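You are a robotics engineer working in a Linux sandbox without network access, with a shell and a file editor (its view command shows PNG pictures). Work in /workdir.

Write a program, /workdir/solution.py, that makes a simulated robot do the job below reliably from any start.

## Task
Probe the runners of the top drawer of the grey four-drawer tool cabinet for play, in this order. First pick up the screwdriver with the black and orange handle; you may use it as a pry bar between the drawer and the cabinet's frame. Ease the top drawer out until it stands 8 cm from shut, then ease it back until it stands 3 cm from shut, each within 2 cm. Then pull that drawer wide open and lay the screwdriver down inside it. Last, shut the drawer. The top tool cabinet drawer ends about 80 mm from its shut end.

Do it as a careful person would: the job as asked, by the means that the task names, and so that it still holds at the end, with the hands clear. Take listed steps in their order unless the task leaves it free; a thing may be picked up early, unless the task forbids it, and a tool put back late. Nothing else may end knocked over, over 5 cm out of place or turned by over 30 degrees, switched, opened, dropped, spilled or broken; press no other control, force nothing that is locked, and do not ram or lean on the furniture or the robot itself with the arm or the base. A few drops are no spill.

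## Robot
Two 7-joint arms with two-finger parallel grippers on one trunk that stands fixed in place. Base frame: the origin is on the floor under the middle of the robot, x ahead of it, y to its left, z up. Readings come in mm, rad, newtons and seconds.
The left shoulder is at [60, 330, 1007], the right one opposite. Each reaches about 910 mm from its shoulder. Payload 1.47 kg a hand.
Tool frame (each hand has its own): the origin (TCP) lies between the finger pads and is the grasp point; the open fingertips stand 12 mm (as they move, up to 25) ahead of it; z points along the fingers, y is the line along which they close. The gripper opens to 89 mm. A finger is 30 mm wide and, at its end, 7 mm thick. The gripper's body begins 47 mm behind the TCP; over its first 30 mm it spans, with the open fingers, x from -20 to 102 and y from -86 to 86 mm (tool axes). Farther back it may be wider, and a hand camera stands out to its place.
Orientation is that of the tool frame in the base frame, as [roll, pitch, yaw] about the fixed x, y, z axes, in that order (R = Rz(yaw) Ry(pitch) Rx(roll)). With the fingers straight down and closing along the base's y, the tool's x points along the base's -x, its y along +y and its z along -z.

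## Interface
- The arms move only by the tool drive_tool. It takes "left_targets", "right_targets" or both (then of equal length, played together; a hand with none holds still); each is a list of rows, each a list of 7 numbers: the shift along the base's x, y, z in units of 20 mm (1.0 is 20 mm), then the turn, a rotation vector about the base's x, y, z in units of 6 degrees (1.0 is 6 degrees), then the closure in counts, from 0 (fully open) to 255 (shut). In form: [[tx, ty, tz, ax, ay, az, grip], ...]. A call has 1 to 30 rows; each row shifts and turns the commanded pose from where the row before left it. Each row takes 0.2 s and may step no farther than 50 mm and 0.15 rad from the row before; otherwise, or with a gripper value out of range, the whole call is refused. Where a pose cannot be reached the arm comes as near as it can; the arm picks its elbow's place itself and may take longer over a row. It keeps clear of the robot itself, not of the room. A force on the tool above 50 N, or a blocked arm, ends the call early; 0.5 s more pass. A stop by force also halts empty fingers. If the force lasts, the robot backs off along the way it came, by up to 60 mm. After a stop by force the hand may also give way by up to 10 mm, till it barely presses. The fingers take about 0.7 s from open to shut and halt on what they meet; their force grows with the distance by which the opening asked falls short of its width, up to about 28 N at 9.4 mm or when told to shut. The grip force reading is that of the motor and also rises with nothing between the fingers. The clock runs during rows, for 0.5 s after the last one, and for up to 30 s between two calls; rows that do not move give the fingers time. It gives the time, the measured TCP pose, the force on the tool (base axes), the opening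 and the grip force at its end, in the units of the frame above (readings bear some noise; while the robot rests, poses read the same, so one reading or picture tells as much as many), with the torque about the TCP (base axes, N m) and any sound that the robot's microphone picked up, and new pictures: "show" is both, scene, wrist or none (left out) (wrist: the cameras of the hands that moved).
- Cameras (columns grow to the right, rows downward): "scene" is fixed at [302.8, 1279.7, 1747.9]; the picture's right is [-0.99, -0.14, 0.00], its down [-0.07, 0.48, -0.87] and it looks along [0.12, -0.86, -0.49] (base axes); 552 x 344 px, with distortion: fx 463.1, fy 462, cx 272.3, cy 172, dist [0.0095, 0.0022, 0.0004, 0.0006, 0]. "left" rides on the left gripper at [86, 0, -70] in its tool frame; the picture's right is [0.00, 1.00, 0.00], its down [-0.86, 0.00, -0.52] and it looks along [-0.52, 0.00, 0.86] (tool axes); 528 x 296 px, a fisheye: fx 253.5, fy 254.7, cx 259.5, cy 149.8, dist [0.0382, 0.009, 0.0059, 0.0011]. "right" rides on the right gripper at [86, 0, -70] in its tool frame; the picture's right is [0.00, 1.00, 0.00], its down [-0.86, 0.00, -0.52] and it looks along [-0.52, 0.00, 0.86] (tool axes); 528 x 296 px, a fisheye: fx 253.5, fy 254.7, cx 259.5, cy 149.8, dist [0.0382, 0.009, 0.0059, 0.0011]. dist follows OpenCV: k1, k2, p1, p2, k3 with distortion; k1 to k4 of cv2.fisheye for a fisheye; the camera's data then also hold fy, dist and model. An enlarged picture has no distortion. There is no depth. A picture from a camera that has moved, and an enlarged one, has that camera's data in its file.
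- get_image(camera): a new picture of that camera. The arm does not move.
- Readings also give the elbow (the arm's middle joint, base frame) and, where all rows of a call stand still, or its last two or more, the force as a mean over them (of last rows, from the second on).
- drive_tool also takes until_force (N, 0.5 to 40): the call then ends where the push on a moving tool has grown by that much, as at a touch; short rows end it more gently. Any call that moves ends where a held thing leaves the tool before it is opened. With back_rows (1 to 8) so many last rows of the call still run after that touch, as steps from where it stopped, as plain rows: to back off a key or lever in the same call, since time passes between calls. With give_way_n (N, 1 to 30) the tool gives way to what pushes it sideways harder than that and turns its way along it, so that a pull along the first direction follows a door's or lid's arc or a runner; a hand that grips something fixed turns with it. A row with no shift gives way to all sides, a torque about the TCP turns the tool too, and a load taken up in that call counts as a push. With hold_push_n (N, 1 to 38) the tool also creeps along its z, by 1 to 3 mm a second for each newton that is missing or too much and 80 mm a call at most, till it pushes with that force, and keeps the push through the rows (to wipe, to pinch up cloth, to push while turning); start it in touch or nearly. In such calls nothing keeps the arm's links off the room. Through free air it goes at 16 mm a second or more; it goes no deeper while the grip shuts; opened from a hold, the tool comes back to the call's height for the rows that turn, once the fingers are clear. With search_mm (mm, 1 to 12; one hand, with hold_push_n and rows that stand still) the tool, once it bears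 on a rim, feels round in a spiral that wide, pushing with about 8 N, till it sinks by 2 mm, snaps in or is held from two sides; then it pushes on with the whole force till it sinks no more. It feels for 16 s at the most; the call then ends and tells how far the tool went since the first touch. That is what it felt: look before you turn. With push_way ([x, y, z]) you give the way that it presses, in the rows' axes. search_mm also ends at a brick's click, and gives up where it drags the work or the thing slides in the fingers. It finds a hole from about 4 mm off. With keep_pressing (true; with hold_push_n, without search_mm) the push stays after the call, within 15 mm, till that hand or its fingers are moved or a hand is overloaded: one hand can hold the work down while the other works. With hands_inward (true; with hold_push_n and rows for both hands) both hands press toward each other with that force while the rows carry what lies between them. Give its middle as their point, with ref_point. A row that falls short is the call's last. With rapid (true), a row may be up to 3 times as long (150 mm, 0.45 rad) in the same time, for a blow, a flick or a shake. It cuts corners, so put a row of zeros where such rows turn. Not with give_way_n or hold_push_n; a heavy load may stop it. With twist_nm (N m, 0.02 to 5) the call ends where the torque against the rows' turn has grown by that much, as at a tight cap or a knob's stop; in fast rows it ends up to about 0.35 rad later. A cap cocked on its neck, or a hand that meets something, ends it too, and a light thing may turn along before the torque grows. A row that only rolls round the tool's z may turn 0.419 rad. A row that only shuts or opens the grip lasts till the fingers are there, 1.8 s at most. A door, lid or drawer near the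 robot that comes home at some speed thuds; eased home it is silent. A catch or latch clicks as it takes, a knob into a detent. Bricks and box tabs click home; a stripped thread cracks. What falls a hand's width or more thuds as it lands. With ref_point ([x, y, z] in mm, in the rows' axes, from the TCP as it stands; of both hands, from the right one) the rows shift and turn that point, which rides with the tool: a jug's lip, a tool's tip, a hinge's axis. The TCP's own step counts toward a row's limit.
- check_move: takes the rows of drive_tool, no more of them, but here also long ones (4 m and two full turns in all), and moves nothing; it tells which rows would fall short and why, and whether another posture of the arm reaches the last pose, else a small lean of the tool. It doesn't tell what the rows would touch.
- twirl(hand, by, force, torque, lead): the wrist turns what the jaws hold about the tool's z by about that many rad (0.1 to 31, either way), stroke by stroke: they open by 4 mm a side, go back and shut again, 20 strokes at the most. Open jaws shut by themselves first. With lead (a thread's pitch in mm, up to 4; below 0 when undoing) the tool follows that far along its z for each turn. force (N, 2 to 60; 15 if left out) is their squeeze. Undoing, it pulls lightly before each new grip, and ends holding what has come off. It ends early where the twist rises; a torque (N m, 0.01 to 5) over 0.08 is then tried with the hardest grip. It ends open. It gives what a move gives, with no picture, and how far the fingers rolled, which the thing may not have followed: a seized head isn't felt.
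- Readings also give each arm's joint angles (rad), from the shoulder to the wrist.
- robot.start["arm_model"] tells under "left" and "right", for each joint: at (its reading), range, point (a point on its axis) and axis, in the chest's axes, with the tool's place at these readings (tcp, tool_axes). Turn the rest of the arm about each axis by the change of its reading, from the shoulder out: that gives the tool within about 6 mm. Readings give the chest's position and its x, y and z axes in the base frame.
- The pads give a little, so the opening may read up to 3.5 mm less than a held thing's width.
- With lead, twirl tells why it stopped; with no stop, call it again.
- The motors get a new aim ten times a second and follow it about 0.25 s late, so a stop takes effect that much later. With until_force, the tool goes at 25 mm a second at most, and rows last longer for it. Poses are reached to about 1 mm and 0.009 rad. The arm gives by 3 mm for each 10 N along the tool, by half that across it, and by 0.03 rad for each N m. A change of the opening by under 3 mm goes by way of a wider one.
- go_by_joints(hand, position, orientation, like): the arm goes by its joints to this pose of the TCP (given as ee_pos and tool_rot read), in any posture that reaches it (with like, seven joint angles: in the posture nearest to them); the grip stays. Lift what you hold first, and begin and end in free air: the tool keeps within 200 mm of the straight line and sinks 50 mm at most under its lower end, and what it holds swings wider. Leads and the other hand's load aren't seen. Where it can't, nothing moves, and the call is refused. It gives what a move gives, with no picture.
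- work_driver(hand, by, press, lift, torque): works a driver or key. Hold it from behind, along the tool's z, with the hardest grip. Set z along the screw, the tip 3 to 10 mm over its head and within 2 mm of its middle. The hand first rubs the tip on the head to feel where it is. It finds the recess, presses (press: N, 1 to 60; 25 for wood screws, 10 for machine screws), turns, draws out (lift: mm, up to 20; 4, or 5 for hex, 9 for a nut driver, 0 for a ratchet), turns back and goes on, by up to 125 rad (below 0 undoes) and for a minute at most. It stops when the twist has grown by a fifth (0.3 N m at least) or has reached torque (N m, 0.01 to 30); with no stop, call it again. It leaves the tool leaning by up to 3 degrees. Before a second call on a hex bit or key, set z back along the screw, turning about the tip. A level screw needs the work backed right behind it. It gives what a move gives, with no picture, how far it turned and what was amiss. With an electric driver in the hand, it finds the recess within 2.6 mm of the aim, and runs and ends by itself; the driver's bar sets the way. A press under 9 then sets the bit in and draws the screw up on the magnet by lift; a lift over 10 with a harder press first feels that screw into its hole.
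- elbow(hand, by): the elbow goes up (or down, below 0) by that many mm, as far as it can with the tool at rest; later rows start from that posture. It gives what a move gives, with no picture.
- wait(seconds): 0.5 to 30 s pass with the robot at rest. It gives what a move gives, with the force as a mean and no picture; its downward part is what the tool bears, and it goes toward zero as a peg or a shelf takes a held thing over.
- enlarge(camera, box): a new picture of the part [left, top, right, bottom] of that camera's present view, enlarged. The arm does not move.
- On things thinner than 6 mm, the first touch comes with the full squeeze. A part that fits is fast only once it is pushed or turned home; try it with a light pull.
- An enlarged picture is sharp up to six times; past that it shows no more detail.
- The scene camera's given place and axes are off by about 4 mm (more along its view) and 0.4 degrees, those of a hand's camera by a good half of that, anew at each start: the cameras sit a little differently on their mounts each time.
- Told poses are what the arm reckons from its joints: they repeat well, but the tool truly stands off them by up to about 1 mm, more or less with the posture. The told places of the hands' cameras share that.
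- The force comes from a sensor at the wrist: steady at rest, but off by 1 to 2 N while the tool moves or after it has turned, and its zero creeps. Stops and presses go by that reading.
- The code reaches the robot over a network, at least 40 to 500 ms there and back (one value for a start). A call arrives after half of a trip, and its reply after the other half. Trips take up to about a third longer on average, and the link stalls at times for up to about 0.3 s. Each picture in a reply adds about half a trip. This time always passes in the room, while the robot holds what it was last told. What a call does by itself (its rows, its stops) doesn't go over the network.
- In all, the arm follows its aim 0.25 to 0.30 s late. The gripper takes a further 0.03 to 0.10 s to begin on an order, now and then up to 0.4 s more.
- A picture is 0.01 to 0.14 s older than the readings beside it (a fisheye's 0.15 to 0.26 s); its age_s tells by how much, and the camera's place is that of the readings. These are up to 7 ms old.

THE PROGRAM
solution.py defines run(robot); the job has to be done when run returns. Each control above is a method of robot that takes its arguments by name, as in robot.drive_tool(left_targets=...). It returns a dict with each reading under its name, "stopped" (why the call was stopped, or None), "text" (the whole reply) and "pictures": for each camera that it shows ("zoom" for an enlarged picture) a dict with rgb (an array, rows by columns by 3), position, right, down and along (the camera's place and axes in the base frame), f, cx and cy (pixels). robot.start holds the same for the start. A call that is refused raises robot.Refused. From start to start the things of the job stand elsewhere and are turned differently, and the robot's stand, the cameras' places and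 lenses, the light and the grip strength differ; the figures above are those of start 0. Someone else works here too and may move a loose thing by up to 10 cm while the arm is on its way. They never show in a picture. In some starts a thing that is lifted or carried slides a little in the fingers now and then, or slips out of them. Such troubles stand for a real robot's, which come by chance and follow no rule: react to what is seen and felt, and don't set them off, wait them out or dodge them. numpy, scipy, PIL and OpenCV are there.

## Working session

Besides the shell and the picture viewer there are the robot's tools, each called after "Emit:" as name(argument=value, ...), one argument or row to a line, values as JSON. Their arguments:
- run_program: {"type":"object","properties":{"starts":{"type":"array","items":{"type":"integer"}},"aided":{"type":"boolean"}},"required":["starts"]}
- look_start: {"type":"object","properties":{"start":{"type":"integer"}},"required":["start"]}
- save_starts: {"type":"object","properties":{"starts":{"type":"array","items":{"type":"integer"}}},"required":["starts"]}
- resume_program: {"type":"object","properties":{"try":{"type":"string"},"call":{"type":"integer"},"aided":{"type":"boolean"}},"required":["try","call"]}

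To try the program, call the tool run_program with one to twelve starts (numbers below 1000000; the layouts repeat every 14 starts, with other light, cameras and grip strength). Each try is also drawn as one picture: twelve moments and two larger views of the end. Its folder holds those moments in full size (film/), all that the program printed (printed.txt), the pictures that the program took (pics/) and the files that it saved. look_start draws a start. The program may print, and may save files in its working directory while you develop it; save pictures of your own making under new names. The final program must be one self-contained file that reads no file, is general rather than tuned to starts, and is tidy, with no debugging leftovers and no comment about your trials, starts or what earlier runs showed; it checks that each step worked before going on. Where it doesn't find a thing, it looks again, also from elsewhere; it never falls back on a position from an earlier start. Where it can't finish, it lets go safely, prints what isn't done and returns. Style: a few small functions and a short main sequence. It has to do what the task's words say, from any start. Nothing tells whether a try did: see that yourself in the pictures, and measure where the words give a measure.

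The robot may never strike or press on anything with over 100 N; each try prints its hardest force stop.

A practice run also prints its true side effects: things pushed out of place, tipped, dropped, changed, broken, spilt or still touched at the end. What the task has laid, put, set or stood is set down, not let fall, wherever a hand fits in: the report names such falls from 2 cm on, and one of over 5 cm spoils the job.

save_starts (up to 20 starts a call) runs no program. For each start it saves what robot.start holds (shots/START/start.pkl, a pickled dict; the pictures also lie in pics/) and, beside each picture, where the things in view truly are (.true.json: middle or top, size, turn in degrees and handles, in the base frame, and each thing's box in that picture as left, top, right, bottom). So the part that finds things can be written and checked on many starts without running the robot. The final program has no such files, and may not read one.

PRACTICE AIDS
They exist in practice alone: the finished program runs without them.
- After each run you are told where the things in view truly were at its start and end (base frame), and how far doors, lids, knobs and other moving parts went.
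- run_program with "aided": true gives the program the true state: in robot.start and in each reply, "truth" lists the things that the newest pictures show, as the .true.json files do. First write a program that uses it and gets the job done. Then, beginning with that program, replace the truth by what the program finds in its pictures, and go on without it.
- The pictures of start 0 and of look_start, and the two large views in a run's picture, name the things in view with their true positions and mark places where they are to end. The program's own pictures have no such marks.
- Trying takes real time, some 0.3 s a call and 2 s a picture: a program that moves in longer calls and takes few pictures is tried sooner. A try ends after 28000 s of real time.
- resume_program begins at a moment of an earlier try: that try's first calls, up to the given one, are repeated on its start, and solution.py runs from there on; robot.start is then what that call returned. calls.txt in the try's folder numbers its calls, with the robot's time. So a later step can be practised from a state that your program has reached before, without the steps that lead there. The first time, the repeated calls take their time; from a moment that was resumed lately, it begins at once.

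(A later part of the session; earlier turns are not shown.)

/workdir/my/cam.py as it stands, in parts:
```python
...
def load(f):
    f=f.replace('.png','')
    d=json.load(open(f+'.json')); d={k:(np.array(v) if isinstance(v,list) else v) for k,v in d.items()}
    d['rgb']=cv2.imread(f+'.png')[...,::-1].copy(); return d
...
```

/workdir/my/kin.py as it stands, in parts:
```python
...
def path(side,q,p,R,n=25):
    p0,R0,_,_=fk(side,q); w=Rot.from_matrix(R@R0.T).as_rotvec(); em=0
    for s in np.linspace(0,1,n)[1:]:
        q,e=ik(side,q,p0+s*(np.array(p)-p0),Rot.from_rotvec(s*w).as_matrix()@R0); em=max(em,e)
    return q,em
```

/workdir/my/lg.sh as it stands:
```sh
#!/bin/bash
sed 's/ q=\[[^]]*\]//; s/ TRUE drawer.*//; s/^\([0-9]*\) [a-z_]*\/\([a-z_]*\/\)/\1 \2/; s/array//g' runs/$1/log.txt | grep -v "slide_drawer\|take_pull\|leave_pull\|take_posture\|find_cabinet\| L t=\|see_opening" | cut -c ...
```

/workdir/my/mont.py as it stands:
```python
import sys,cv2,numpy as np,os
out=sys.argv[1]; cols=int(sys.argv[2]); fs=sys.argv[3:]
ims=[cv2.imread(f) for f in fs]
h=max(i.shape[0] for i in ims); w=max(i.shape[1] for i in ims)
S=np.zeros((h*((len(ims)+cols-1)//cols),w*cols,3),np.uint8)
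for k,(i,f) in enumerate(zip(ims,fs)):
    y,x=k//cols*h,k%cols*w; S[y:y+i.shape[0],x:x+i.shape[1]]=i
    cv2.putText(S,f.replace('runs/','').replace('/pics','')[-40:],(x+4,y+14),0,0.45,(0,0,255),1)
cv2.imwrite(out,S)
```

```bash
cd /workdir && for s in 201 211; do echo == $s; my/lg.sh 032_start$s | grep -v "touch_down\|reach_down\|see_in_place True"; done
```

```text
== 201
   = see_cabinet (([480., 200., 938.]), 0.0, 0.7660885533924335)
11 look_for_screwdriver/look R
   = see_screwdriver None
12 go_to_lookout/move R t=22.0 p=[650.2, -30.5, 1218.3] F=[1.7, -1.1, 0.6] w=88.7/88.7
13 look_for_screwdriver/look R
   = see_screwdriver (([702. , -76.3, 982. ]), -12.7)
   = plan_grasp (([698.6, -75.5, 995. ]), ([-12.7,   0. , -15. ]))
14 aim_at_screwdriver/move R t=25.2 p=[679.9, -71.8, 1081.3] F=[1.4, -1.0, 0.6] w=88.7/88.7
15 look_for_screwdriver/look R
   = see_screwdriver (([697.8, -74.5, 982. ]), -13.4)
27 close_on/grip R t=46.8 p=[694.1, -73.1, 1000.0] F=[-0.3, -0.6, 0.1] w=88.7/34.0
28 try_grasp/move R t=48.9 p=[677.8, -69.3, 1077.3] F=[0.3, 0.4, -0.9] w=88.7/34.0
29 pick_up/move R t=50.7 p=[630.5, -40.6, 1053.5] F=[-0.2, -0.4, -0.5] w=88.7/34.0
66 lay_in_drawer/look L
   = plan_laying (([323.5,  42.5, 812. ]), ([ -0.,   0., -15.]))
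68 lay_in_drawer/move R t=147.4 p=[323.3, 41.6, 1052.8] F=[-0.1, -0.3, -1.1] w=68.0/33.7
69 set_down/move R t=150.5 p=[323.3, 43.7, 856.7] F=[0.4, -0.1, -0.4] w=68.0/33.7
70 lay_in_drawer/set_down R t=152.8 p=[323.9, 43.7, 843.2] F=[-0.1, 0.3, -0.1] w=68.0/0.0 STOP stopped in row 8 (right hand): the held thing left the tool; the commanded pose is now the measured one
   = set_down False
71 find_screwdriver/move R t=155.8 p=[324.1, 43.3, 1052.9] F=[0.1, 0.1, -0.2] w=68.0/0.0
72 find_screwdriver/grip R t=157.5 p=[323.9, 43.4, 1053.2] F=[-0.4, 0.2, 0.2] w=68.0/88.7
73 look_for_screwdriver/look R
   = see_screwdriver None
   = see_screwdriver (([325.9,  52.2, 794. ]), -2.3)
   = plan_grasp (([325.9,  52.2, 804. ]), ([-2.3,  0. ,  0. ]))
74 aim_at_screwdriver/move R t=160.8 p=[326.2, 52.2, 1053.1] F=[-0.6, 0.3, -0.1] w=68.0/88.7
75 aim_at_screwdriver/move R t=163.3 p=[325.1, 52.6, 894.0] F=[-0.4, 0.0, -0.2] w=68.0/88.7
76 look_for_screwdriver/look R
   = see_screwdriver None
   = see_screwdriver (([319.9,  51. , 794. ]), -2.5)
   = see_in_place False
81 try_grasp/move R t=173.4 p=[319.2, 50.9, 928.7] F=[-0.1, 0.2, -0.2] w=68.0/45.2
82 try_grasp/move R t=175.7 p=[319.7, 50.3, 1052.7] F=[0.0, 0.1, -0.5] w=68.0/44.9
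83 find_screwdriver/grip R t=177.2 p=[319.5, 50.6, 1053.4] F=[-0.1, 0.0, 0.0] w=68.0/88.4
84 look_for_screwdriver/look R
   = see_screwdriver None
   = see_screwdriver (([244.3,  82.7, 794. ]), -3.3)
   = plan_grasp (([229.8,  83.5, 807. ]), ([-3.3,  0. , 15. ]))
85 aim_at_screwdriver/move R t=180.4 p=[248.9, 82.2, 1053.2] F=[-0.1, 0.2, -0.3] w=68.0/88.4
86 aim_at_screwdriver/move R t=182.9 p=[249.0, 82.5, 894.8] F=[-0.1, 0.4, -0.8] w=68.0/88.4
87 look_for_screwdriver/look R
   = see_screwdriver None
   = see_screwdriver (([240.6,  86.7, 794. ]), -9.8)
   = plan_grasp (([242.7,  86.3, 806.2]), ([-9.8,  0. , 10. ]))
88 aim_at_screwdriver/move R t=186.5 p=[255.8, 83.9, 1052.4] F=[-0.3, 0.5, -0.6] w=68.0/88.4
89 aim_at_screwdriver/move R t=189.0 p=[255.0, 84.3, 895.1] F=[-0.3, 0.4, 0.0] w=68.0/88.4
90 look_for_screwdriver/look R
   = see_screwdriver None
   = see_screwdriver (([240.7,  87.2, 794. ]), -10.1)
101 close_on/grip R t=207.8 p=[243.7, 86.8, 821.4] F=[-0.5, 0.2, 0.4] w=68.0/33.3
102 try_grasp/move R t=209.9 p=[255.0, 85.4, 901.1] F=[-0.3, 0.1, -1.2] w=68.0/33.3
103 try_grasp/move R t=212.6 p=[254.9, 84.9, 1052.8] F=[0.1, 0.2, -0.7] w=68.0/33.3
   = plan_laying (([324.4,  48.1, 821.4]), ([-0.,  0., 10.]))
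104 lay_in_drawer/move R t=214.6 p=[324.0, 48.0, 1053.3] F=[-0.3, 0.5, -0.9] w=68.0/33.3
105 set_down/move R t=217.7 p=[324.2, 48.0, 866.1] F=[-0.1, 0.0, -0.8] w=68.0/32.6
106 lay_in_drawer/set_down R t=222.7 p=[324.6, 48.6, 822.7] F=[-0.1, 0.1, 0.3] w=68.0/32.3 STOP touch
107 set_down/grip R t=224.2 p=[324.6, 48.6, 822.7] F=[0.0, 0.1, 0.3] w=68.0/50.7
   = set_down True
108 find_screwdriver/move R t=227.4 p=[324.2, 48.0, 1052.8] F=[-0.1, 0.0, -0.5] w=68.0/50.7
109 find_screwdriver/grip R t=228.9 p=[324.1, 48.3, 1052.9] F=[0.0, -0.2, -0.6] w=68.0/88.7
110 look_for_screwdriver/look R
   = see_screwdriver None
   = see_screwdriver (([326.7,  50.5, 794. ]), -0.7)
111 lay_in_drawer/move R t=234.2 p=[449.9, -350.0, 1219.6] F=[-0.1, -0.2, 0.4] w=68.0/88.7
== 211
   = see_cabinet (([477. , 103.1, 937. ]), -0.19999999999999996, 0.7235999789151665)
11 look_for_screwdriver/look R
   = see_screwdriver None
12 go_to_lookout/move R t=17.9 p=[646.3, -128.8, 1217.3] F=[1.0, -0.6, 0.4] w=88.8/88.8
13 look_for_screwdriver/look R
   = see_screwdriver (([ 706.2, -126.9,  981. ]), -34.0)
   = plan_grasp (([ 702.1, -124.1,  994.6]), ([-34.,   0., -20.]))
14 aim_at_screwdriver/move R t=21.6 p=[680.2, -108.8, 1079.0] F=[1.0, -0.5, 0.4] w=88.8/88.8
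15 look_for_screwdriver/look R
   = see_screwdriver (([ 703.4, -123.3,  981. ]), -34.0)
27 close_on/grip R t=38.4 p=[699.3, -119.2, 1000.0] F=[0.2, 0.5, 0.1] w=88.8/33.6
28 try_grasp/move R t=40.2 p=[681.0, -106.9, 1076.2] F=[0.4, 0.2, -1.0] w=88.8/33.6
29 pick_up/move R t=42.4 p=[626.2, -136.5, 1051.4] F=[0.1, 0.2, -0.8] w=88.8/33.6
66 lay_in_drawer/look L
   = plan_laying (([319.4, -47.3, 812. ]), ([  0.,   0., -20.]))
68 lay_in_drawer/move R t=124.3 p=[469.0, -92.1, 1050.5] F=[-0.3, 0.3, -0.2] w=68.0/0.0 STOP stopped in row 9 (right hand): the held thing left the tool; the commanded pose is now the measured one
   = set_down False
69 find_screwdriver/grip R t=126.0 p=[469.7, -91.5, 1051.8] F=[0.2, 0.3, 0.2] w=68.0/88.8
70 look_for_screwdriver/look R
   = see_screwdriver None
   = see_screwdriver None
71 go_to_lookout/move R t=129.2 p=[646.4, -127.4, 1217.0] F=[0.4, 0.0, 0.3] w=68.0/88.8
72 look_for_screwdriver/look R
   = see_screwdriver (([584., -89., 981.]), -36.9)
   = plan_grasp (([584., -89., 991.]), ([-36.9,   0. ,   0. ]))
73 aim_at_screwdriver/move R t=132.4 p=[584.5, -88.7, 1081.1] F=[0.1, 0.1, 0.4] w=68.0/88.8
74 look_for_screwdriver/look R
   = see_screwdriver (([583. , -84.8, 981. ]), -37.4)
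88 try_grasp/roll_clear R t=153.3 p=[561.2, -112.7, 1006.2] F=[-0.1, 0.4, -0.1] w=68.0/30.1
89 try_grasp/grip R t=154.5 p=[561.2, -112.6, 1006.2] F=[-0.1, 0.1, -0.1] w=68.0/60.0
90 try_grasp/move R t=156.4 p=[561.6, -112.6, 1085.4] F=[-0.2, 0.2, -0.2] w=68.0/60.0
91 find_screwdriver/grip R t=157.6 p=[561.4, -112.7, 1085.9] F=[0.0, 0.2, -0.2] w=68.0/88.8
92 look_for_screwdriver/look R
   = see_screwdriver (([ 560.2, -114.3,  981. ]), -35.9)
   = plan_grasp (([ 560.2, -114.3,  991. ]), ([-35.9,   0. ,   0. ]))
93 aim_at_screwdriver/move R t=159.1 p=[559.9, -114.6, 1081.4] F=[-0.1, 0.1, 0.1] w=68.0/88.8
94 look_for_screwdriver/look R
   = see_screwdriver (([ 559., -114.,  981.]), -35.7)
105 close_on/grip R t=175.7 p=[558.2, -114.5, 996.6] F=[0.3, 1.6, 1.4] w=68.0/30.1
106 try_grasp/move R t=177.6 p=[557.4, -114.9, 1075.0] F=[0.1, 0.0, -1.0] w=68.0/30.1
107 pick_up/move R t=179.3 p=[626.7, -137.6, 1052.4] F=[0.1, 0.0, -0.8] w=68.0/30.1
   = plan_laying (([318.7, -55.3, 808.6]), ([-0.,  0.,  0.]))
108 lay_in_drawer/move R t=183.2 p=[319.5, -54.8, 1052.8] F=[0.1, 0.1, -0.9] w=68.0/29.6
109 set_down/move R t=186.3 p=[317.9, -55.3, 853.4] F=[-0.2, 0.2, -0.6] w=68.0/29.6
110 lay_in_drawer/set_down R t=191.0 p=[318.3, -53.7, 811.0] F=[-0.1, 0.1, 0.3] w=68.0/29.6 STOP touch
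111 set_down/grip R t=192.3 p=[317.4, -54.5, 811.3] F=[0.1, 0.0, 0.0] w=68.0/50.9
   = set_down True
112 find_screwdriver/move R t=195.2 p=[317.8, -54.5, 1052.7] F=[0.1, 0.1, -0.2] w=68.0/50.9
113 find_screwdriver/grip R t=196.5 p=[317.7, -54.4, 1052.5] F=[0.0, 0.1, -0.3] w=68.0/88.8
114 look_for_screwdriver/look R
   = see_screwdriver None
   = see_screwdriver (([324.4, -53.6, 793. ]), 0.4)
115 lay_in_drawer/move R t=201.2 p=[449.9, -350.3, 1219.4] F=[-0.1, 0.1, -0.3] w=68.0/88.8
```

```bash
cd /workdir && cat > my/t19.py <<'E'
import glob,re,numpy as np,os
for d in sorted(glob.glob('runs/0[23]*')):
    f=d+'/log.txt'
    if not os.path.exists(f): continue
    L=open(f).read().split('\n')
    seen=[np.array(eval(m.group(1))) for l in L if (m:=re.search(r'= see_screwdriver \(array\((\[.*?\])\)',l))]
    low=[s for s in seen if s[2]<900]
    if len(low)>1:
        P=open(d+'/printed.txt').read() if os.path.exists(d+'/printed.txt') else ''
        print(d,'INJ' if 'INJ' in P else 'real',np.round(low[0]),np.round(low[-1]),round(np.linalg.norm(low[1]-low[-1])))
E
python3 my/t19.py; ls runs/032_start203; cat runs/032_start203/printed.txt | tail -5
```

```text
runs/020_start134 INJ [292.  -3. 793.] [328.  -3. 793.] 41
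runs/022_start160 real [325.   2. 794.] [328. -58. 794.] 62
runs/028_start175 INJ [321.  52. 793.] [327.  48. 793.] 12
runs/028_start176 INJ [324.  -6. 793.] [334.  -4. 793.] 16
runs/028_start177 INJ [380. 283. 797.] [365. 285. 797.] 13
runs/028_start178 INJ [302. 326. 796.] [304. 283. 796.] 43
runs/028_start179 INJ [382.  13. 793.] [374. -50. 793.] 63
runs/028_start180 INJ [398. 264. 793.] [387. 253. 793.] 14
runs/028_start181 INJ [388. 302. 795.] [333. 296. 795.] 54
runs/028_start183 INJ [354. 264. 801.] [318. 273. 801.] 35
runs/028_start184 INJ [310.   3. 796.] [321.  -4. 796.] 16
runs/028_start185 INJ [318.  46. 793.] [326.  47. 793.] 13
runs/028_start186 INJ [396. -18. 794.] [395. -19. 794.] 2
runs/028_start187 INJ [317.  55. 795.] [328.  59. 795.] 18
runs/030_start188 INJ [426. -50. 794.] [392. 281. 794.] 334
runs/030_start189 INJ [327.  37. 793.] [317.  42. 793.] 22
runs/030_start190 INJ [455. -14. 797.] [416. 342. 797.] 359
runs/030_start193 INJ [448.  -4. 792.] [360. -28. 792.] 90
runs/030_start194 INJ [466. 162. 791.] [466. 165. 791.] 0
runs/030_start196 INJ [416. 224. 791.] [414. 219. 791.] 2
runs/031_start186 INJ [333.  60. 801.] [354.  17. 801.] 46
runs/031_start191 INJ [426. 262. 798.] [399. 275. 798.] 30
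runs/031_start193 INJ [386. -50. 795.] [367. -55. 795.] 15
runs/031_start194 INJ [522. 103. 791.] [484. 302. 791.] 201
runs/031_start195 INJ [461. 214. 790.] [416. 349. 790.] 145
runs/031_start196 INJ [422. 208. 789.] [323.  56. 789.] 179
runs/032_start201 real [326.  52. 794.] [327.  50. 794.] 7
runs/032_start203 real [322. 116. 794.] [328.  59. 794.] 50
calls.txt
film
film.png
log.txt
pics
printed.txt
solution.py
The drawer stands 32 mm from shut (seen: 29 mm).
The drawer stands 352 mm from shut (seen: 352 mm).
The screwdriver slipped out of the fingers.
The screwdriver lies in the drawer.
The drawer stands 0 mm from shut (seen: 0 mm).
```

View /workdir/runs/032_start203/film.png

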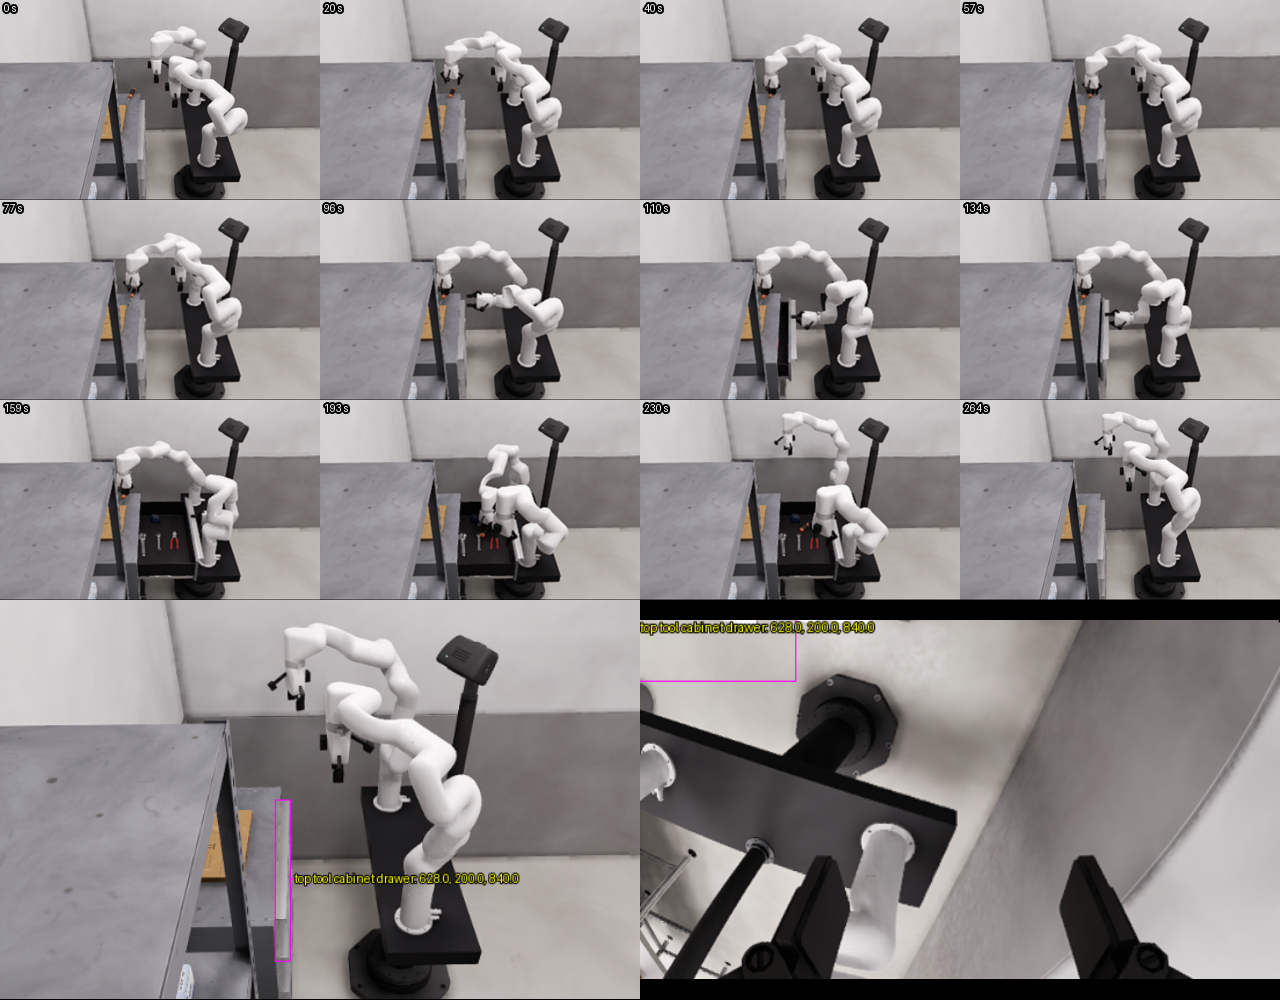

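```bash
cd /workdir && my/lg.sh 032_start201 | sed -n '/^76 /,/^84 /p'; my/lg.sh 032_start201 | sed -n '/^90 /,/^101 /p'; ls runs/032_start201/pics/*right.png | tail -10; python3 my/mont.py my/m.png 3 $(ls runs/032_start201/pics/*right.png | tail -9)
```

```text
76 look_for_screwdriver/look R
   = see_screwdriver None
   = see_screwdriver (([319.9,  51. , 794. ]), -2.5)
77 reach_down/grip R t=166.2 p=[325.2, 52.3, 894.0] F=[-0.3, 0.1, -0.2] w=68.0/45.2
78 reach_down/move R t=167.3 p=[320.8, 51.0, 894.0] F=[0.0, 0.1, -0.4] w=68.0/45.2
79 try_grasp/reach_down R t=170.3 p=[320.0, 50.9, 848.7] F=[0.0, -0.1, 0.2] w=68.0/45.2
80 reach_down/look R
   = see_in_place False
81 try_grasp/move R t=173.4 p=[319.2, 50.9, 928.7] F=[-0.1, 0.2, -0.2] w=68.0/45.2
82 try_grasp/move R t=175.7 p=[319.7, 50.3, 1052.7] F=[0.0, 0.1, -0.5] w=68.0/44.9
83 find_screwdriver/grip R t=177.2 p=[319.5, 50.6, 1053.4] F=[-0.1, 0.0, 0.0] w=68.0/88.4
84 look_for_screwdriver/look R
90 look_for_screwdriver/look R
   = see_screwdriver None
   = see_screwdriver (([240.7,  87.2, 794. ]), -10.1)
91 reach_down/grip R t=192.1 p=[255.1, 84.1, 895.3] F=[-0.4, 0.3, 0.0] w=68.0/45.2
92 try_grasp/reach_down R t=195.0 p=[248.5, 85.9, 849.2] F=[-0.1, 0.0, 0.1] w=68.0/45.2
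93 reach_down/look R
   = see_in_place True
94 try_grasp/reach_down R t=198.5 p=[243.3, 87.1, 822.4] F=[-0.4, -0.5, 1.5] w=68.0/45.2
95 reach_down/touch_down R t=200.3 p=[243.2, 87.6, 819.1] F=[-0.2, -1.3, 1.4] w=68.0/45.2 STOP touch
96 try_grasp/reach_down R t=201.4 p=[243.5, 86.7, 821.2] F=[0.0, 0.3, 0.6] w=68.0/45.6
97 touch_down/grip R t=202.7 p=[243.5, 86.7, 821.3] F=[-0.1, 0.2, 0.4] w=68.0/40.5
98 reach_down/touch_down R t=204.4 p=[243.6, 86.7, 819.5] F=[-0.2, -0.6, 0.9] w=68.0/40.5 STOP touch
99 try_grasp/reach_down R t=205.5 p=[243.6, 86.9, 821.4] F=[-0.7, 0.0, 0.5] w=68.0/40.5
100 reach_down/look R
   = see_in_place True
101 close_on/grip R t=207.8 p=[243.7, 86.8, 821.4] F=[-0.5, 0.2, 0.4] w=68.0/33.3
runs/032_start201/pics/032_right.png
runs/032_start201/pics/094_right.png
runs/032_start201/pics/098_right.png
runs/032_start201/pics/102_right.png
runs/032_start201/pics/107_right.png
runs/032_start201/pics/111_right.png
runs/032_start201/pics/114_right.png
runs/032_start201/pics/118_right.png
runs/032_start201/pics/126_right.png
runs/032_start201/pics/137_right.png
```

View /workdir/my/m.png

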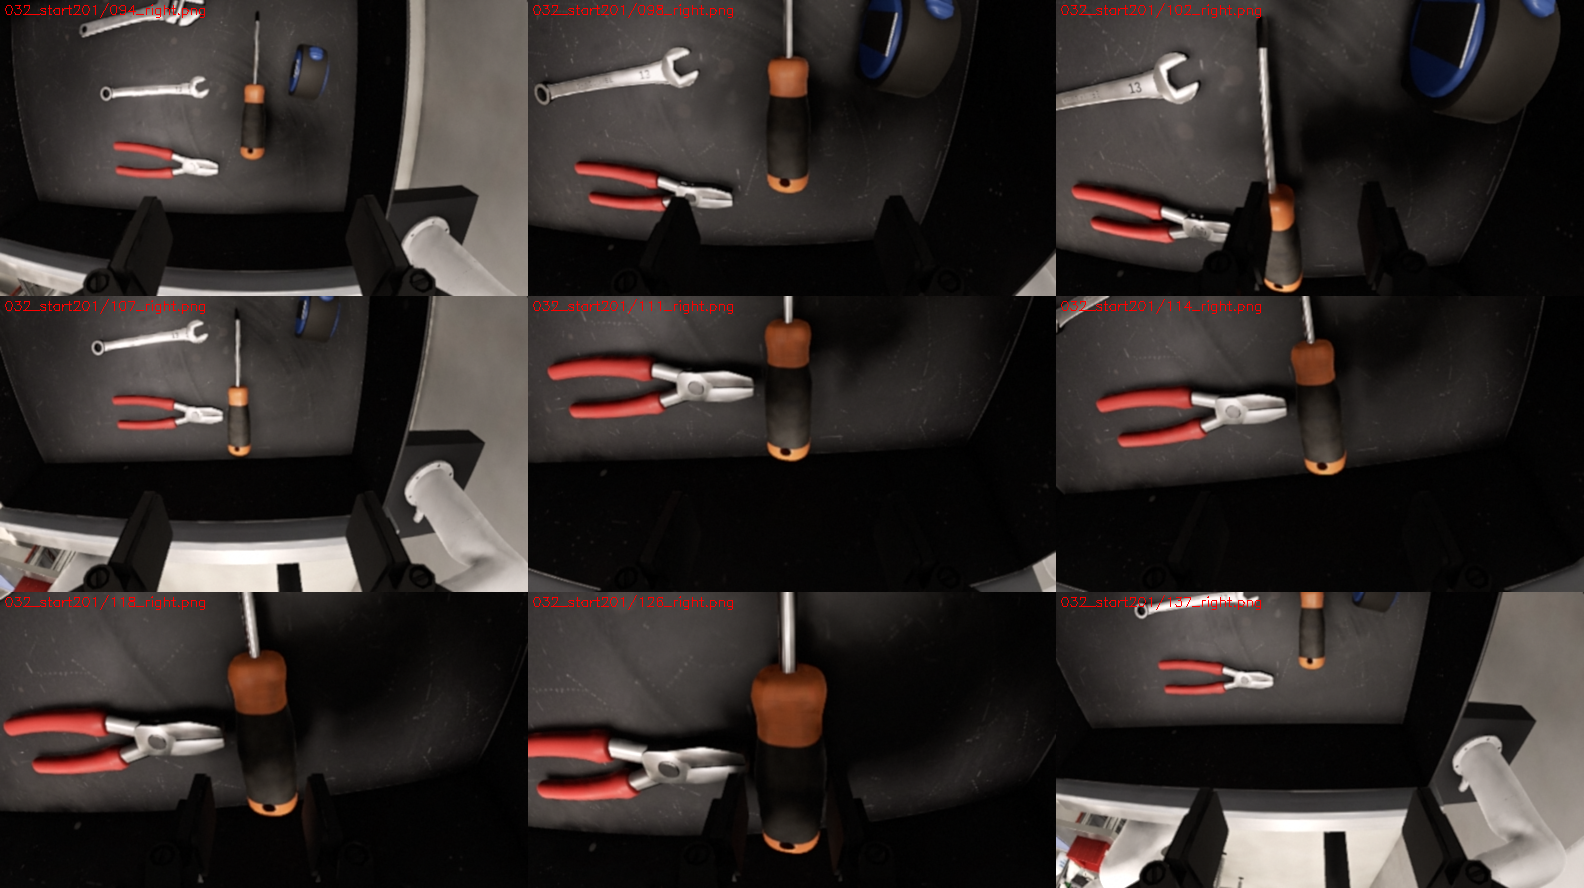

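```bash
cd /workdir && cp my/main.py solution.py && python3 -c "import solution" && wc -l solution.py && grep -n "open(\|truth\|import \|#" solution.py; python3 -m pyflakes solution.py 2>&1 | head
```

```text
587 solution.py
6:from collections import namedtuple
7:from contextlib import suppress
8:from itertools import combinations, product
10:import cv2
11:import numpy as np
12:from numpy.linalg import norm
13:from scipy import ndimage
14:from scipy.spatial.transform import Rotation
16:# The cabinet's build, from the middle of the top pull's upper front edge: x inward, y left, z up.
19:# The screwdriver's build: the distance of its orange ends, and (place, radius) from between them.
22:# The robot's build, and poses that suit it.
141:# ---------------------------------------------------------------- seeing
234:        blade = along / length * np.sign(slimness[1] - slimness[0])  # it leaves the slimmer end
237:        if by_size[2] - height > 22:  # it lies on top of something
265:# ---------------------------------------------------------------- planning for the right hand
339:# ---------------------------------------------------------------- the cabinet and its drawer
399:        agreed = abs(felt - seen) < (15 if seen else 40)  # a narrow gap may not show
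407:# ---------------------------------------------------------------- the screwdriver
475:        right.shift(width ** 2 / 800 * UP)  # the fingers reach farther as they close
560:# ---------------------------------------------------------------- the job
python3.13: No module named pyflakes
```

Emit:
run_program(
  starts=[212,213,214,215,216,217,218,219,220,221,222,223],
)

```text
start 212: the program ran to its end; ended at 195 s after 88 calls; force stops 0; side effects: none; picture: runs/033_start212/film.png
truly, at the start (base frame, mm): cross screwdriver middle [788.0, -91.0, 985.0], turned -4.0 degrees; top tool cabinet drawer middle [628.0, 150.0, 840.0], slid to 0.0 (shut 0.0, open 375.0)
truly, at the end (base frame, mm): top tool cabinet drawer middle [628.0, 150.0, 840.0], slid to -0.0 (shut 0.0, open 375.0)
truly, parts that move: top tool cabinet drawer slides from 0 (shut) to 375 (open) mm: 0 at the start, 0 to 349.6 on the way, -0 at the end; second tool cabinet drawer slides from 0 (shut) to 375 (open) mm: 0 at the start, 0 to 0 on the way, 0 at the end
The drawer stands 79 mm from shut (seen: 77 mm).
The drawer stands 32 mm from shut (seen: 30 mm).
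The drawer stands 349 mm from shut (seen: 351 mm).
The screwdriver lies in the drawer.
The drawer stands 0 mm from shut (seen: 0 mm).

start 213: the program ran to its end; ended at 209 s after 88 calls; force stops 0; side effects: none; picture: runs/033_start213/film.png
truly, at the start (base frame, mm): cross screwdriver middle [558.0, 54.0, 985.0], turned 81.0 degrees; top tool cabinet drawer middle [628.0, 200.0, 840.0], slid to 0.0 (shut 0.0, open 375.0)
truly, at the end (base frame, mm): top tool cabinet drawer middle [628.0, 200.0, 840.0], slid to 0.0 (shut 0.0, open 375.0)
truly, parts that move: top tool cabinet drawer slides from 0 (shut) to 375 (open) mm: 0 at the start, 0 to 352.4 on the way, 0 at the end; second tool cabinet drawer slides from 0 (shut) to 375 (open) mm: 0 at the start, 0 to 0 on the way, 0 at the end
The drawer stands 79 mm from shut (seen: 78 mm).
The drawer stands 32 mm from shut (seen: 32 mm).
The drawer stands 352 mm from shut (seen: 357 mm).
The screwdriver lies in the drawer.
The drawer stands 0 mm from shut (seen: 0 mm).

start 214: the program ran to its end; ended at 204 s after 98 calls; force stops 0; side effects: none; picture: runs/033_start214/film.png
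truly, at the start (base frame, mm): cross screwdriver middle [628.0, -90.0, 985.0], turned 160.0 degrees; top tool cabinet drawer middle [678.0, 150.0, 840.0], slid to 0.0 (shut 0.0, open 375.0)
truly, at the end (base frame, mm): top tool cabinet drawer middle [678.0, 150.0, 840.0], slid to -0.0 (shut 0.0, open 375.0)
truly, parts that move: top tool cabinet drawer slides from 0 (shut) to 375 (open) mm: 0 at the start, 0 to 358.7 on the way, -0 at the end; second tool cabinet drawer slides from 0 (shut) to 375 (open) mm: 0 at the start, 0 to 0 on the way, 0 at the end
The drawer stands 79 mm from shut (seen: 77 mm).
The drawer stands 31 mm from shut (seen: 29 mm).
The drawer stands 359 mm from shut (seen: 359 mm).
The screwdriver lies in the drawer.
The drawer stands 0 mm from shut (seen: 0 mm).

start 215: the program ran to its end; ended at 199 s after 88 calls; force stops 0; side effects: none; picture: runs/033_start215/film.png
truly, at the start (base frame, mm): cross screwdriver middle [753.0, -88.0, 985.0], turned -13.0 degrees; top tool cabinet drawer middle [628.0, 200.0, 840.0], slid to 0.0 (shut 0.0, open 375.0)
truly, at the end (base frame, mm): top tool cabinet drawer middle [628.0, 200.0, 840.0], slid to 0.0 (shut 0.0, open 375.0)
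truly, parts that move: top tool cabinet drawer slides from 0 (shut) to 375 (open) mm: 0 at the start, 0 to 352.2 on the way, 0 at the end; second tool cabinet drawer slides from 0 (shut) to 375 (open) mm: 0 at the start, 0 to 0 on the way, 0 at the end
The drawer stands 79 mm from shut (seen: 76 mm).
The drawer stands 32 mm from shut (seen: 30 mm).
The drawer stands 353 mm from shut (seen: 354 mm).
The screwdriver lies in the drawer.
The drawer stands 0 mm from shut (seen: 0 mm).

start 216: the program ran to its end; ended at 175 s after 88 calls; force stops 0; side effects: none; picture: runs/033_start216/film.png
truly, at the start (base frame, mm): cross screwdriver middle [603.0, -171.0, 985.0], turned 71.0 degrees; top tool cabinet drawer middle [628.0, 100.0, 840.0], slid to 0.0 (shut 0.0, open 375.0)
truly, at the end (base frame, mm): top tool cabinet drawer middle [628.0, 100.0, 840.0], slid to -0.0 (shut 0.0, open 375.0)
truly, parts that move: top tool cabinet drawer slides from 0 (shut) to 375 (open) mm: 0 at the start, 0 to 351.5 on the way, -0 at the end; second tool cabinet drawer slides from 0 (shut) to 375 (open) mm: 0 at the start, 0 to 0 on the way, 0 at the end
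The drawer stands 79 mm from shut (seen: 76 mm).
The drawer stands 31 mm from shut (seen: 29 mm).
The drawer stands 352 mm from shut (seen: 352 mm).
The screwdriver lies in the drawer.
The drawer stands 1 mm from shut (seen: 0 mm).

start 217: the program ran to its end; ended at 177 s after 88 calls; force stops 0; side effects: none; picture: runs/033_start217/film.png
truly, at the start (base frame, mm): cross screwdriver middle [586.0, -75.0, 985.0], turned 77.0 degrees; top tool cabinet drawer middle [628.0, 200.0, 840.0], slid to 0.0 (shut 0.0, open 375.0)
truly, at the end (base frame, mm): top tool cabinet drawer middle [628.0, 200.0, 840.0], slid to 0.0 (shut 0.0, open 375.0)
truly, parts that move: top tool cabinet drawer slides from 0 (shut) to 375 (open) mm: 0 at the start, 0 to 352.7 on the way, 0 at the end; second tool cabinet drawer slides from 0 (shut) to 375 (open) mm: 0 at the start, 0 to 0 on the way, 0 at the end
The drawer stands 78 mm from shut (seen: 78 mm).
The drawer stands 31 mm from shut (seen: 33 mm).
The drawer stands 352 mm from shut (seen: 353 mm).
The screwdriver lies in the drawer.
The drawer stands 0 mm from shut (seen: 0 mm).

start 218: the program ran to its end; ended at 194 s after 88 calls; force stops 0; side effects: none; picture: runs/033_start218/film.png
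truly, at the start (base frame, mm): cross screwdriver middle [745.0, -170.0, 985.0], turned 6.0 degrees; top tool cabinet drawer middle [628.0, 150.0, 840.0], slid to 0.0 (shut 0.0, open 375.0)
truly, at the end (base frame, mm): top tool cabinet drawer middle [628.0, 150.0, 840.0], slid to -0.0 (shut 0.0, open 375.0)
truly, parts that move: top tool cabinet drawer slides from 0 (shut) to 375 (open) mm: 0 at the start, 0 to 352.3 on the way, -0 at the end; second tool cabinet drawer slides from 0 (shut) to 375 (open) mm: 0 at the start, 0 to 0 on the way, 0 at the end
The drawer stands 78 mm from shut (seen: 78 mm).
The drawer stands 32 mm from shut (seen: 32 mm).
The drawer stands 351 mm from shut (seen: 354 mm).
The screwdriver lies in the drawer.
The drawer stands 0 mm from shut (seen: 0 mm).

start 219: the program ran to its end; ended at 182 s after 88 calls; force stops 0; side effects: none; picture: runs/033_start219/film.png
truly, at the start (base frame, mm): cross screwdriver middle [688.0, -205.0, 985.0], turned 172.0 degrees; top tool cabinet drawer middle [628.0, 100.0, 840.0], slid to 0.0 (shut 0.0, open 375.0)
truly, at the end (base frame, mm): top tool cabinet drawer middle [628.0, 100.0, 840.0], slid to -0.0 (shut 0.0, open 375.0)
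truly, parts that move: top tool cabinet drawer slides from 0 (shut) to 375 (open) mm: 0 at the start, 0 to 352.3 on the way, -0 at the end; second tool cabinet drawer slides from 0 (shut) to 375 (open) mm: 0 at the start, 0 to 0 on the way, 0 at the end; third tool cabinet drawer slides from 0 (shut) to 375 (open) mm: 0 at the start, 0 to 0 on the way, 0 at the end
The drawer stands 79 mm from shut (seen: 77 mm).
The drawer stands 32 mm from shut (seen: 32 mm).
The drawer stands 351 mm from shut (seen: 353 mm).
The screwdriver lies in the drawer.
The drawer stands 0 mm from shut (seen: 0 mm).

start 220: the program ran to its end; ended at 246 s after 121 calls; force stops 0; side effects: none; picture: runs/033_start220/film.png
truly, at the start (base frame, mm): cross screwdriver middle [793.0, -223.0, 985.0], turned 4.0 degrees; top tool cabinet drawer middle [628.0, 100.0, 840.0], slid to 0.0 (shut 0.0, open 375.0); flat carton blank middle [730.0, 108.0, 997.0], turned -91.0 degrees; flat carton blank middle [733.0, 106.0, 991.0], turned -88.0 degrees; flat carton blank middle [730.0, 104.0, 985.0], turned -90.0 degrees; flat carton blank middle [733.0, 102.0, 979.0], turned -92.0 degrees; flat carton blank middle [730.0, 100.0, 973.0], turned -89.0 degrees
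truly, at the end (base frame, mm): top tool cabinet drawer middle [628.0, 100.0, 840.0], slid to -0.0 (shut 0.0, open 375.0)
truly, parts that move: top tool cabinet drawer slides from 0 (shut) to 375 (open) mm: 0 at the start, 0 to 352.6 on the way, -0 at the end; second tool cabinet drawer slides from 0 (shut) to 375 (open) mm: 0 at the start, 0 to 0 on the way, 0 at the end
The drawer stands 79 mm from shut (seen: 79 mm).
The drawer stands 32 mm from shut (seen: 32 mm).
The drawer stands 352 mm from shut (seen: 355 mm).
The screwdriver slipped out of the fingers.
The screwdriver lies in the drawer.
The drawer stands 0 mm from shut (seen: 0 mm).

start 221: the program ran to its end; ended at 232 s after 123 calls; force stops 0; side effects: none; picture: runs/033_start221/film.png
truly, at the start (base frame, mm): cross screwdriver middle [654.0, -172.0, 985.0], turned -15.0 degrees; top tool cabinet drawer middle [678.0, 100.0, 840.0], slid to 0.0 (shut 0.0, open 375.0)
truly, at the end (base frame, mm): top tool cabinet drawer middle [678.0, 100.0, 840.0], slid to -0.0 (shut 0.0, open 375.0)
truly, parts that move: top tool cabinet drawer slides from 0 (shut) to 375 (open) mm: 0 at the start, 0 to 360.7 on the way, -0 at the end; second tool cabinet drawer slides from 0 (shut) to 375 (open) mm: 0 at the start, 0 to 0 on the way, 0 at the end
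The drawer stands 79 mm from shut (seen: 75 mm).
The drawer stands 31 mm from shut (seen: 28 mm).
The drawer stands 360 mm from shut (seen: 359 mm).
The screwdriver slipped out of the fingers.
The screwdriver slipped out of the fingers.
The screwdriver lies in the drawer.
The drawer stands 0 mm from shut (seen: 0 mm).

start 222: the program ran to its end; ended at 241 s after 109 calls; force stops 0; side effects: none; picture: runs/033_start222/film.png
truly, at the start (base frame, mm): cross screwdriver middle [695.0, -242.0, 985.0], turned -113.0 degrees; top tool cabinet drawer middle [678.0, 100.0, 840.0], slid to 0.0 (shut 0.0, open 375.0); flat carton blank middle [780.0, 108.0, 997.0], turned -91.0 degrees; flat carton blank middle [783.0, 106.0, 991.0], turned -88.0 degrees; flat carton blank middle [780.0, 104.0, 985.0], turned -90.0 degrees; flat carton blank middle [783.0, 102.0, 979.0], turned -92.0 degrees; flat carton blank middle [780.0, 100.0, 973.0], turned -89.0 degrees
truly, at the end (base frame, mm): top tool cabinet drawer middle [678.0, 100.0, 840.0], slid to 0.0 (shut 0.0, open 375.0)
truly, parts that move: top tool cabinet drawer slides from 0 (shut) to 375 (open) mm: 0 at the start, 0 to 359.8 on the way, 0 at the end; second tool cabinet drawer slides from 0 (shut) to 375 (open) mm: 0 at the start, 0 to 0 on the way, 0 at the end; third tool cabinet drawer slides from 0 (shut) to 375 (open) mm: 0 at the start, 0 to 0 on the way, 0 at the end
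The drawer stands 79 mm from shut (seen: 76 mm).
The drawer stands 32 mm from shut (seen: 29 mm).
The drawer stands 360 mm from shut (seen: 361 mm).
The screwdriver slipped out of the fingers.
The screwdriver lies in the drawer.
The drawer stands 0 mm from shut (seen: 0 mm).

start 223: the program ran to its end; ended at 210 s after 88 calls; force stops 0; side effects: none; picture: runs/033_start223/film.png
truly, at the start (base frame, mm): cross screwdriver middle [756.0, -140.0, 985.0], turned 178.0 degrees; top tool cabinet drawer middle [628.0, 150.0, 840.0], slid to 0.0 (shut 0.0, open 375.0)
truly, at the end (base frame, mm): top tool cabinet drawer middle [628.0, 150.0, 840.0], slid to -0.0 (shut 0.0, open 375.0)
truly, parts that move: top tool cabinet drawer slides from 0 (shut) to 375 (open) mm: 0 at the start, 0 to 351 on the way, -0 at the end; second tool cabinet drawer slides from 0 (shut) to 375 (open) mm: 0 at the start, 0 to 0 on the way, 0 at the end; third tool cabinet drawer slides from 0 (shut) to 375 (open) mm: 0 at the start, 0 to 0 on the way, 0 at the end
The drawer stands 79 mm from shut (seen: 77 mm).
The drawer stands 31 mm from shut (seen: 28 mm).
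The drawer stands 351 mm from shut (seen: 353 mm).
The screwdriver lies in the drawer.
The drawer stands 0 mm from shut (seen: 0 mm).
```

```bash
cd /workdir && python3 my/mont.py my/m.png 3 $(for s in $(seq 212 223); do ls runs/033_start$s/pics/*right.png | tail -1; done); head -3 runs/033_start220/calls.txt | cut -c1-300; for s in 220 221 222; do echo == $s; for f in $(ls runs/033_start$s/pics/*right.json); do python3 -c "
import json,sys; d=json.load(open('$f')); print('$f'[-14:], [round(v) for v in d['position']])"; done; done
```

```text
1 2.5 s drive_tool
2 6.9 s go_by_joints
3 8.1 s drive_tool
== 220
000_right.json [384, -642, 1228]
013_right.json [535, -350, 1291]
016_right.json [684, -119, 1323]
018_right.json [782, -223, 1174]
023_right.json [789, -224, 1129]
027_right.json [771, -225, 1208]
029_right.json [684, -119, 1322]
032_right.json [816, -203, 1181]
037_right.json [831, -201, 1139]
046_right.json [844, -200, 1101]
105_right.json [373, -54, 1154]
108_right.json [414, -40, 965]
113_right.json [405, -37, 920]
121_right.json [406, -38, 881]
133_right.json [406, -58, 1124]
== 221
000_right.json [390, -637, 1261]
013_right.json [536, -352, 1291]
016_right.json [730, -121, 1324]
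018_right.json [684, -182, 1153]
023_right.json [681, -181, 1110]
032_right.json [681, -182, 1067]
089_right.json [745, -167, 1125]
091_right.json [743, -205, 1154]
096_right.json [745, -207, 1106]
104_right.json [746, -207, 1066]
109_right.json [745, -207, 1146]
111_right.json [744, -208, 1153]
114_right.json [744, -208, 1108]
122_right.json [744, -208, 1067]
135_right.json [450, -51, 1124]
== 222
000_right.json [383, -646, 1230]
013_right.json [537, -352, 1292]
016_right.json [728, -127, 1322]
018_right.json [730, -172, 1176]
022_right.json [734, -157, 1133]
031_right.json [740, -148, 1096]
092_right.json [479, 285, 1148]
096_right.json [473, 276, 984]
099_right.json [483, 279, 941]
108_right.json [489, 281, 904]
120_right.json [448, 297, 1143]
```

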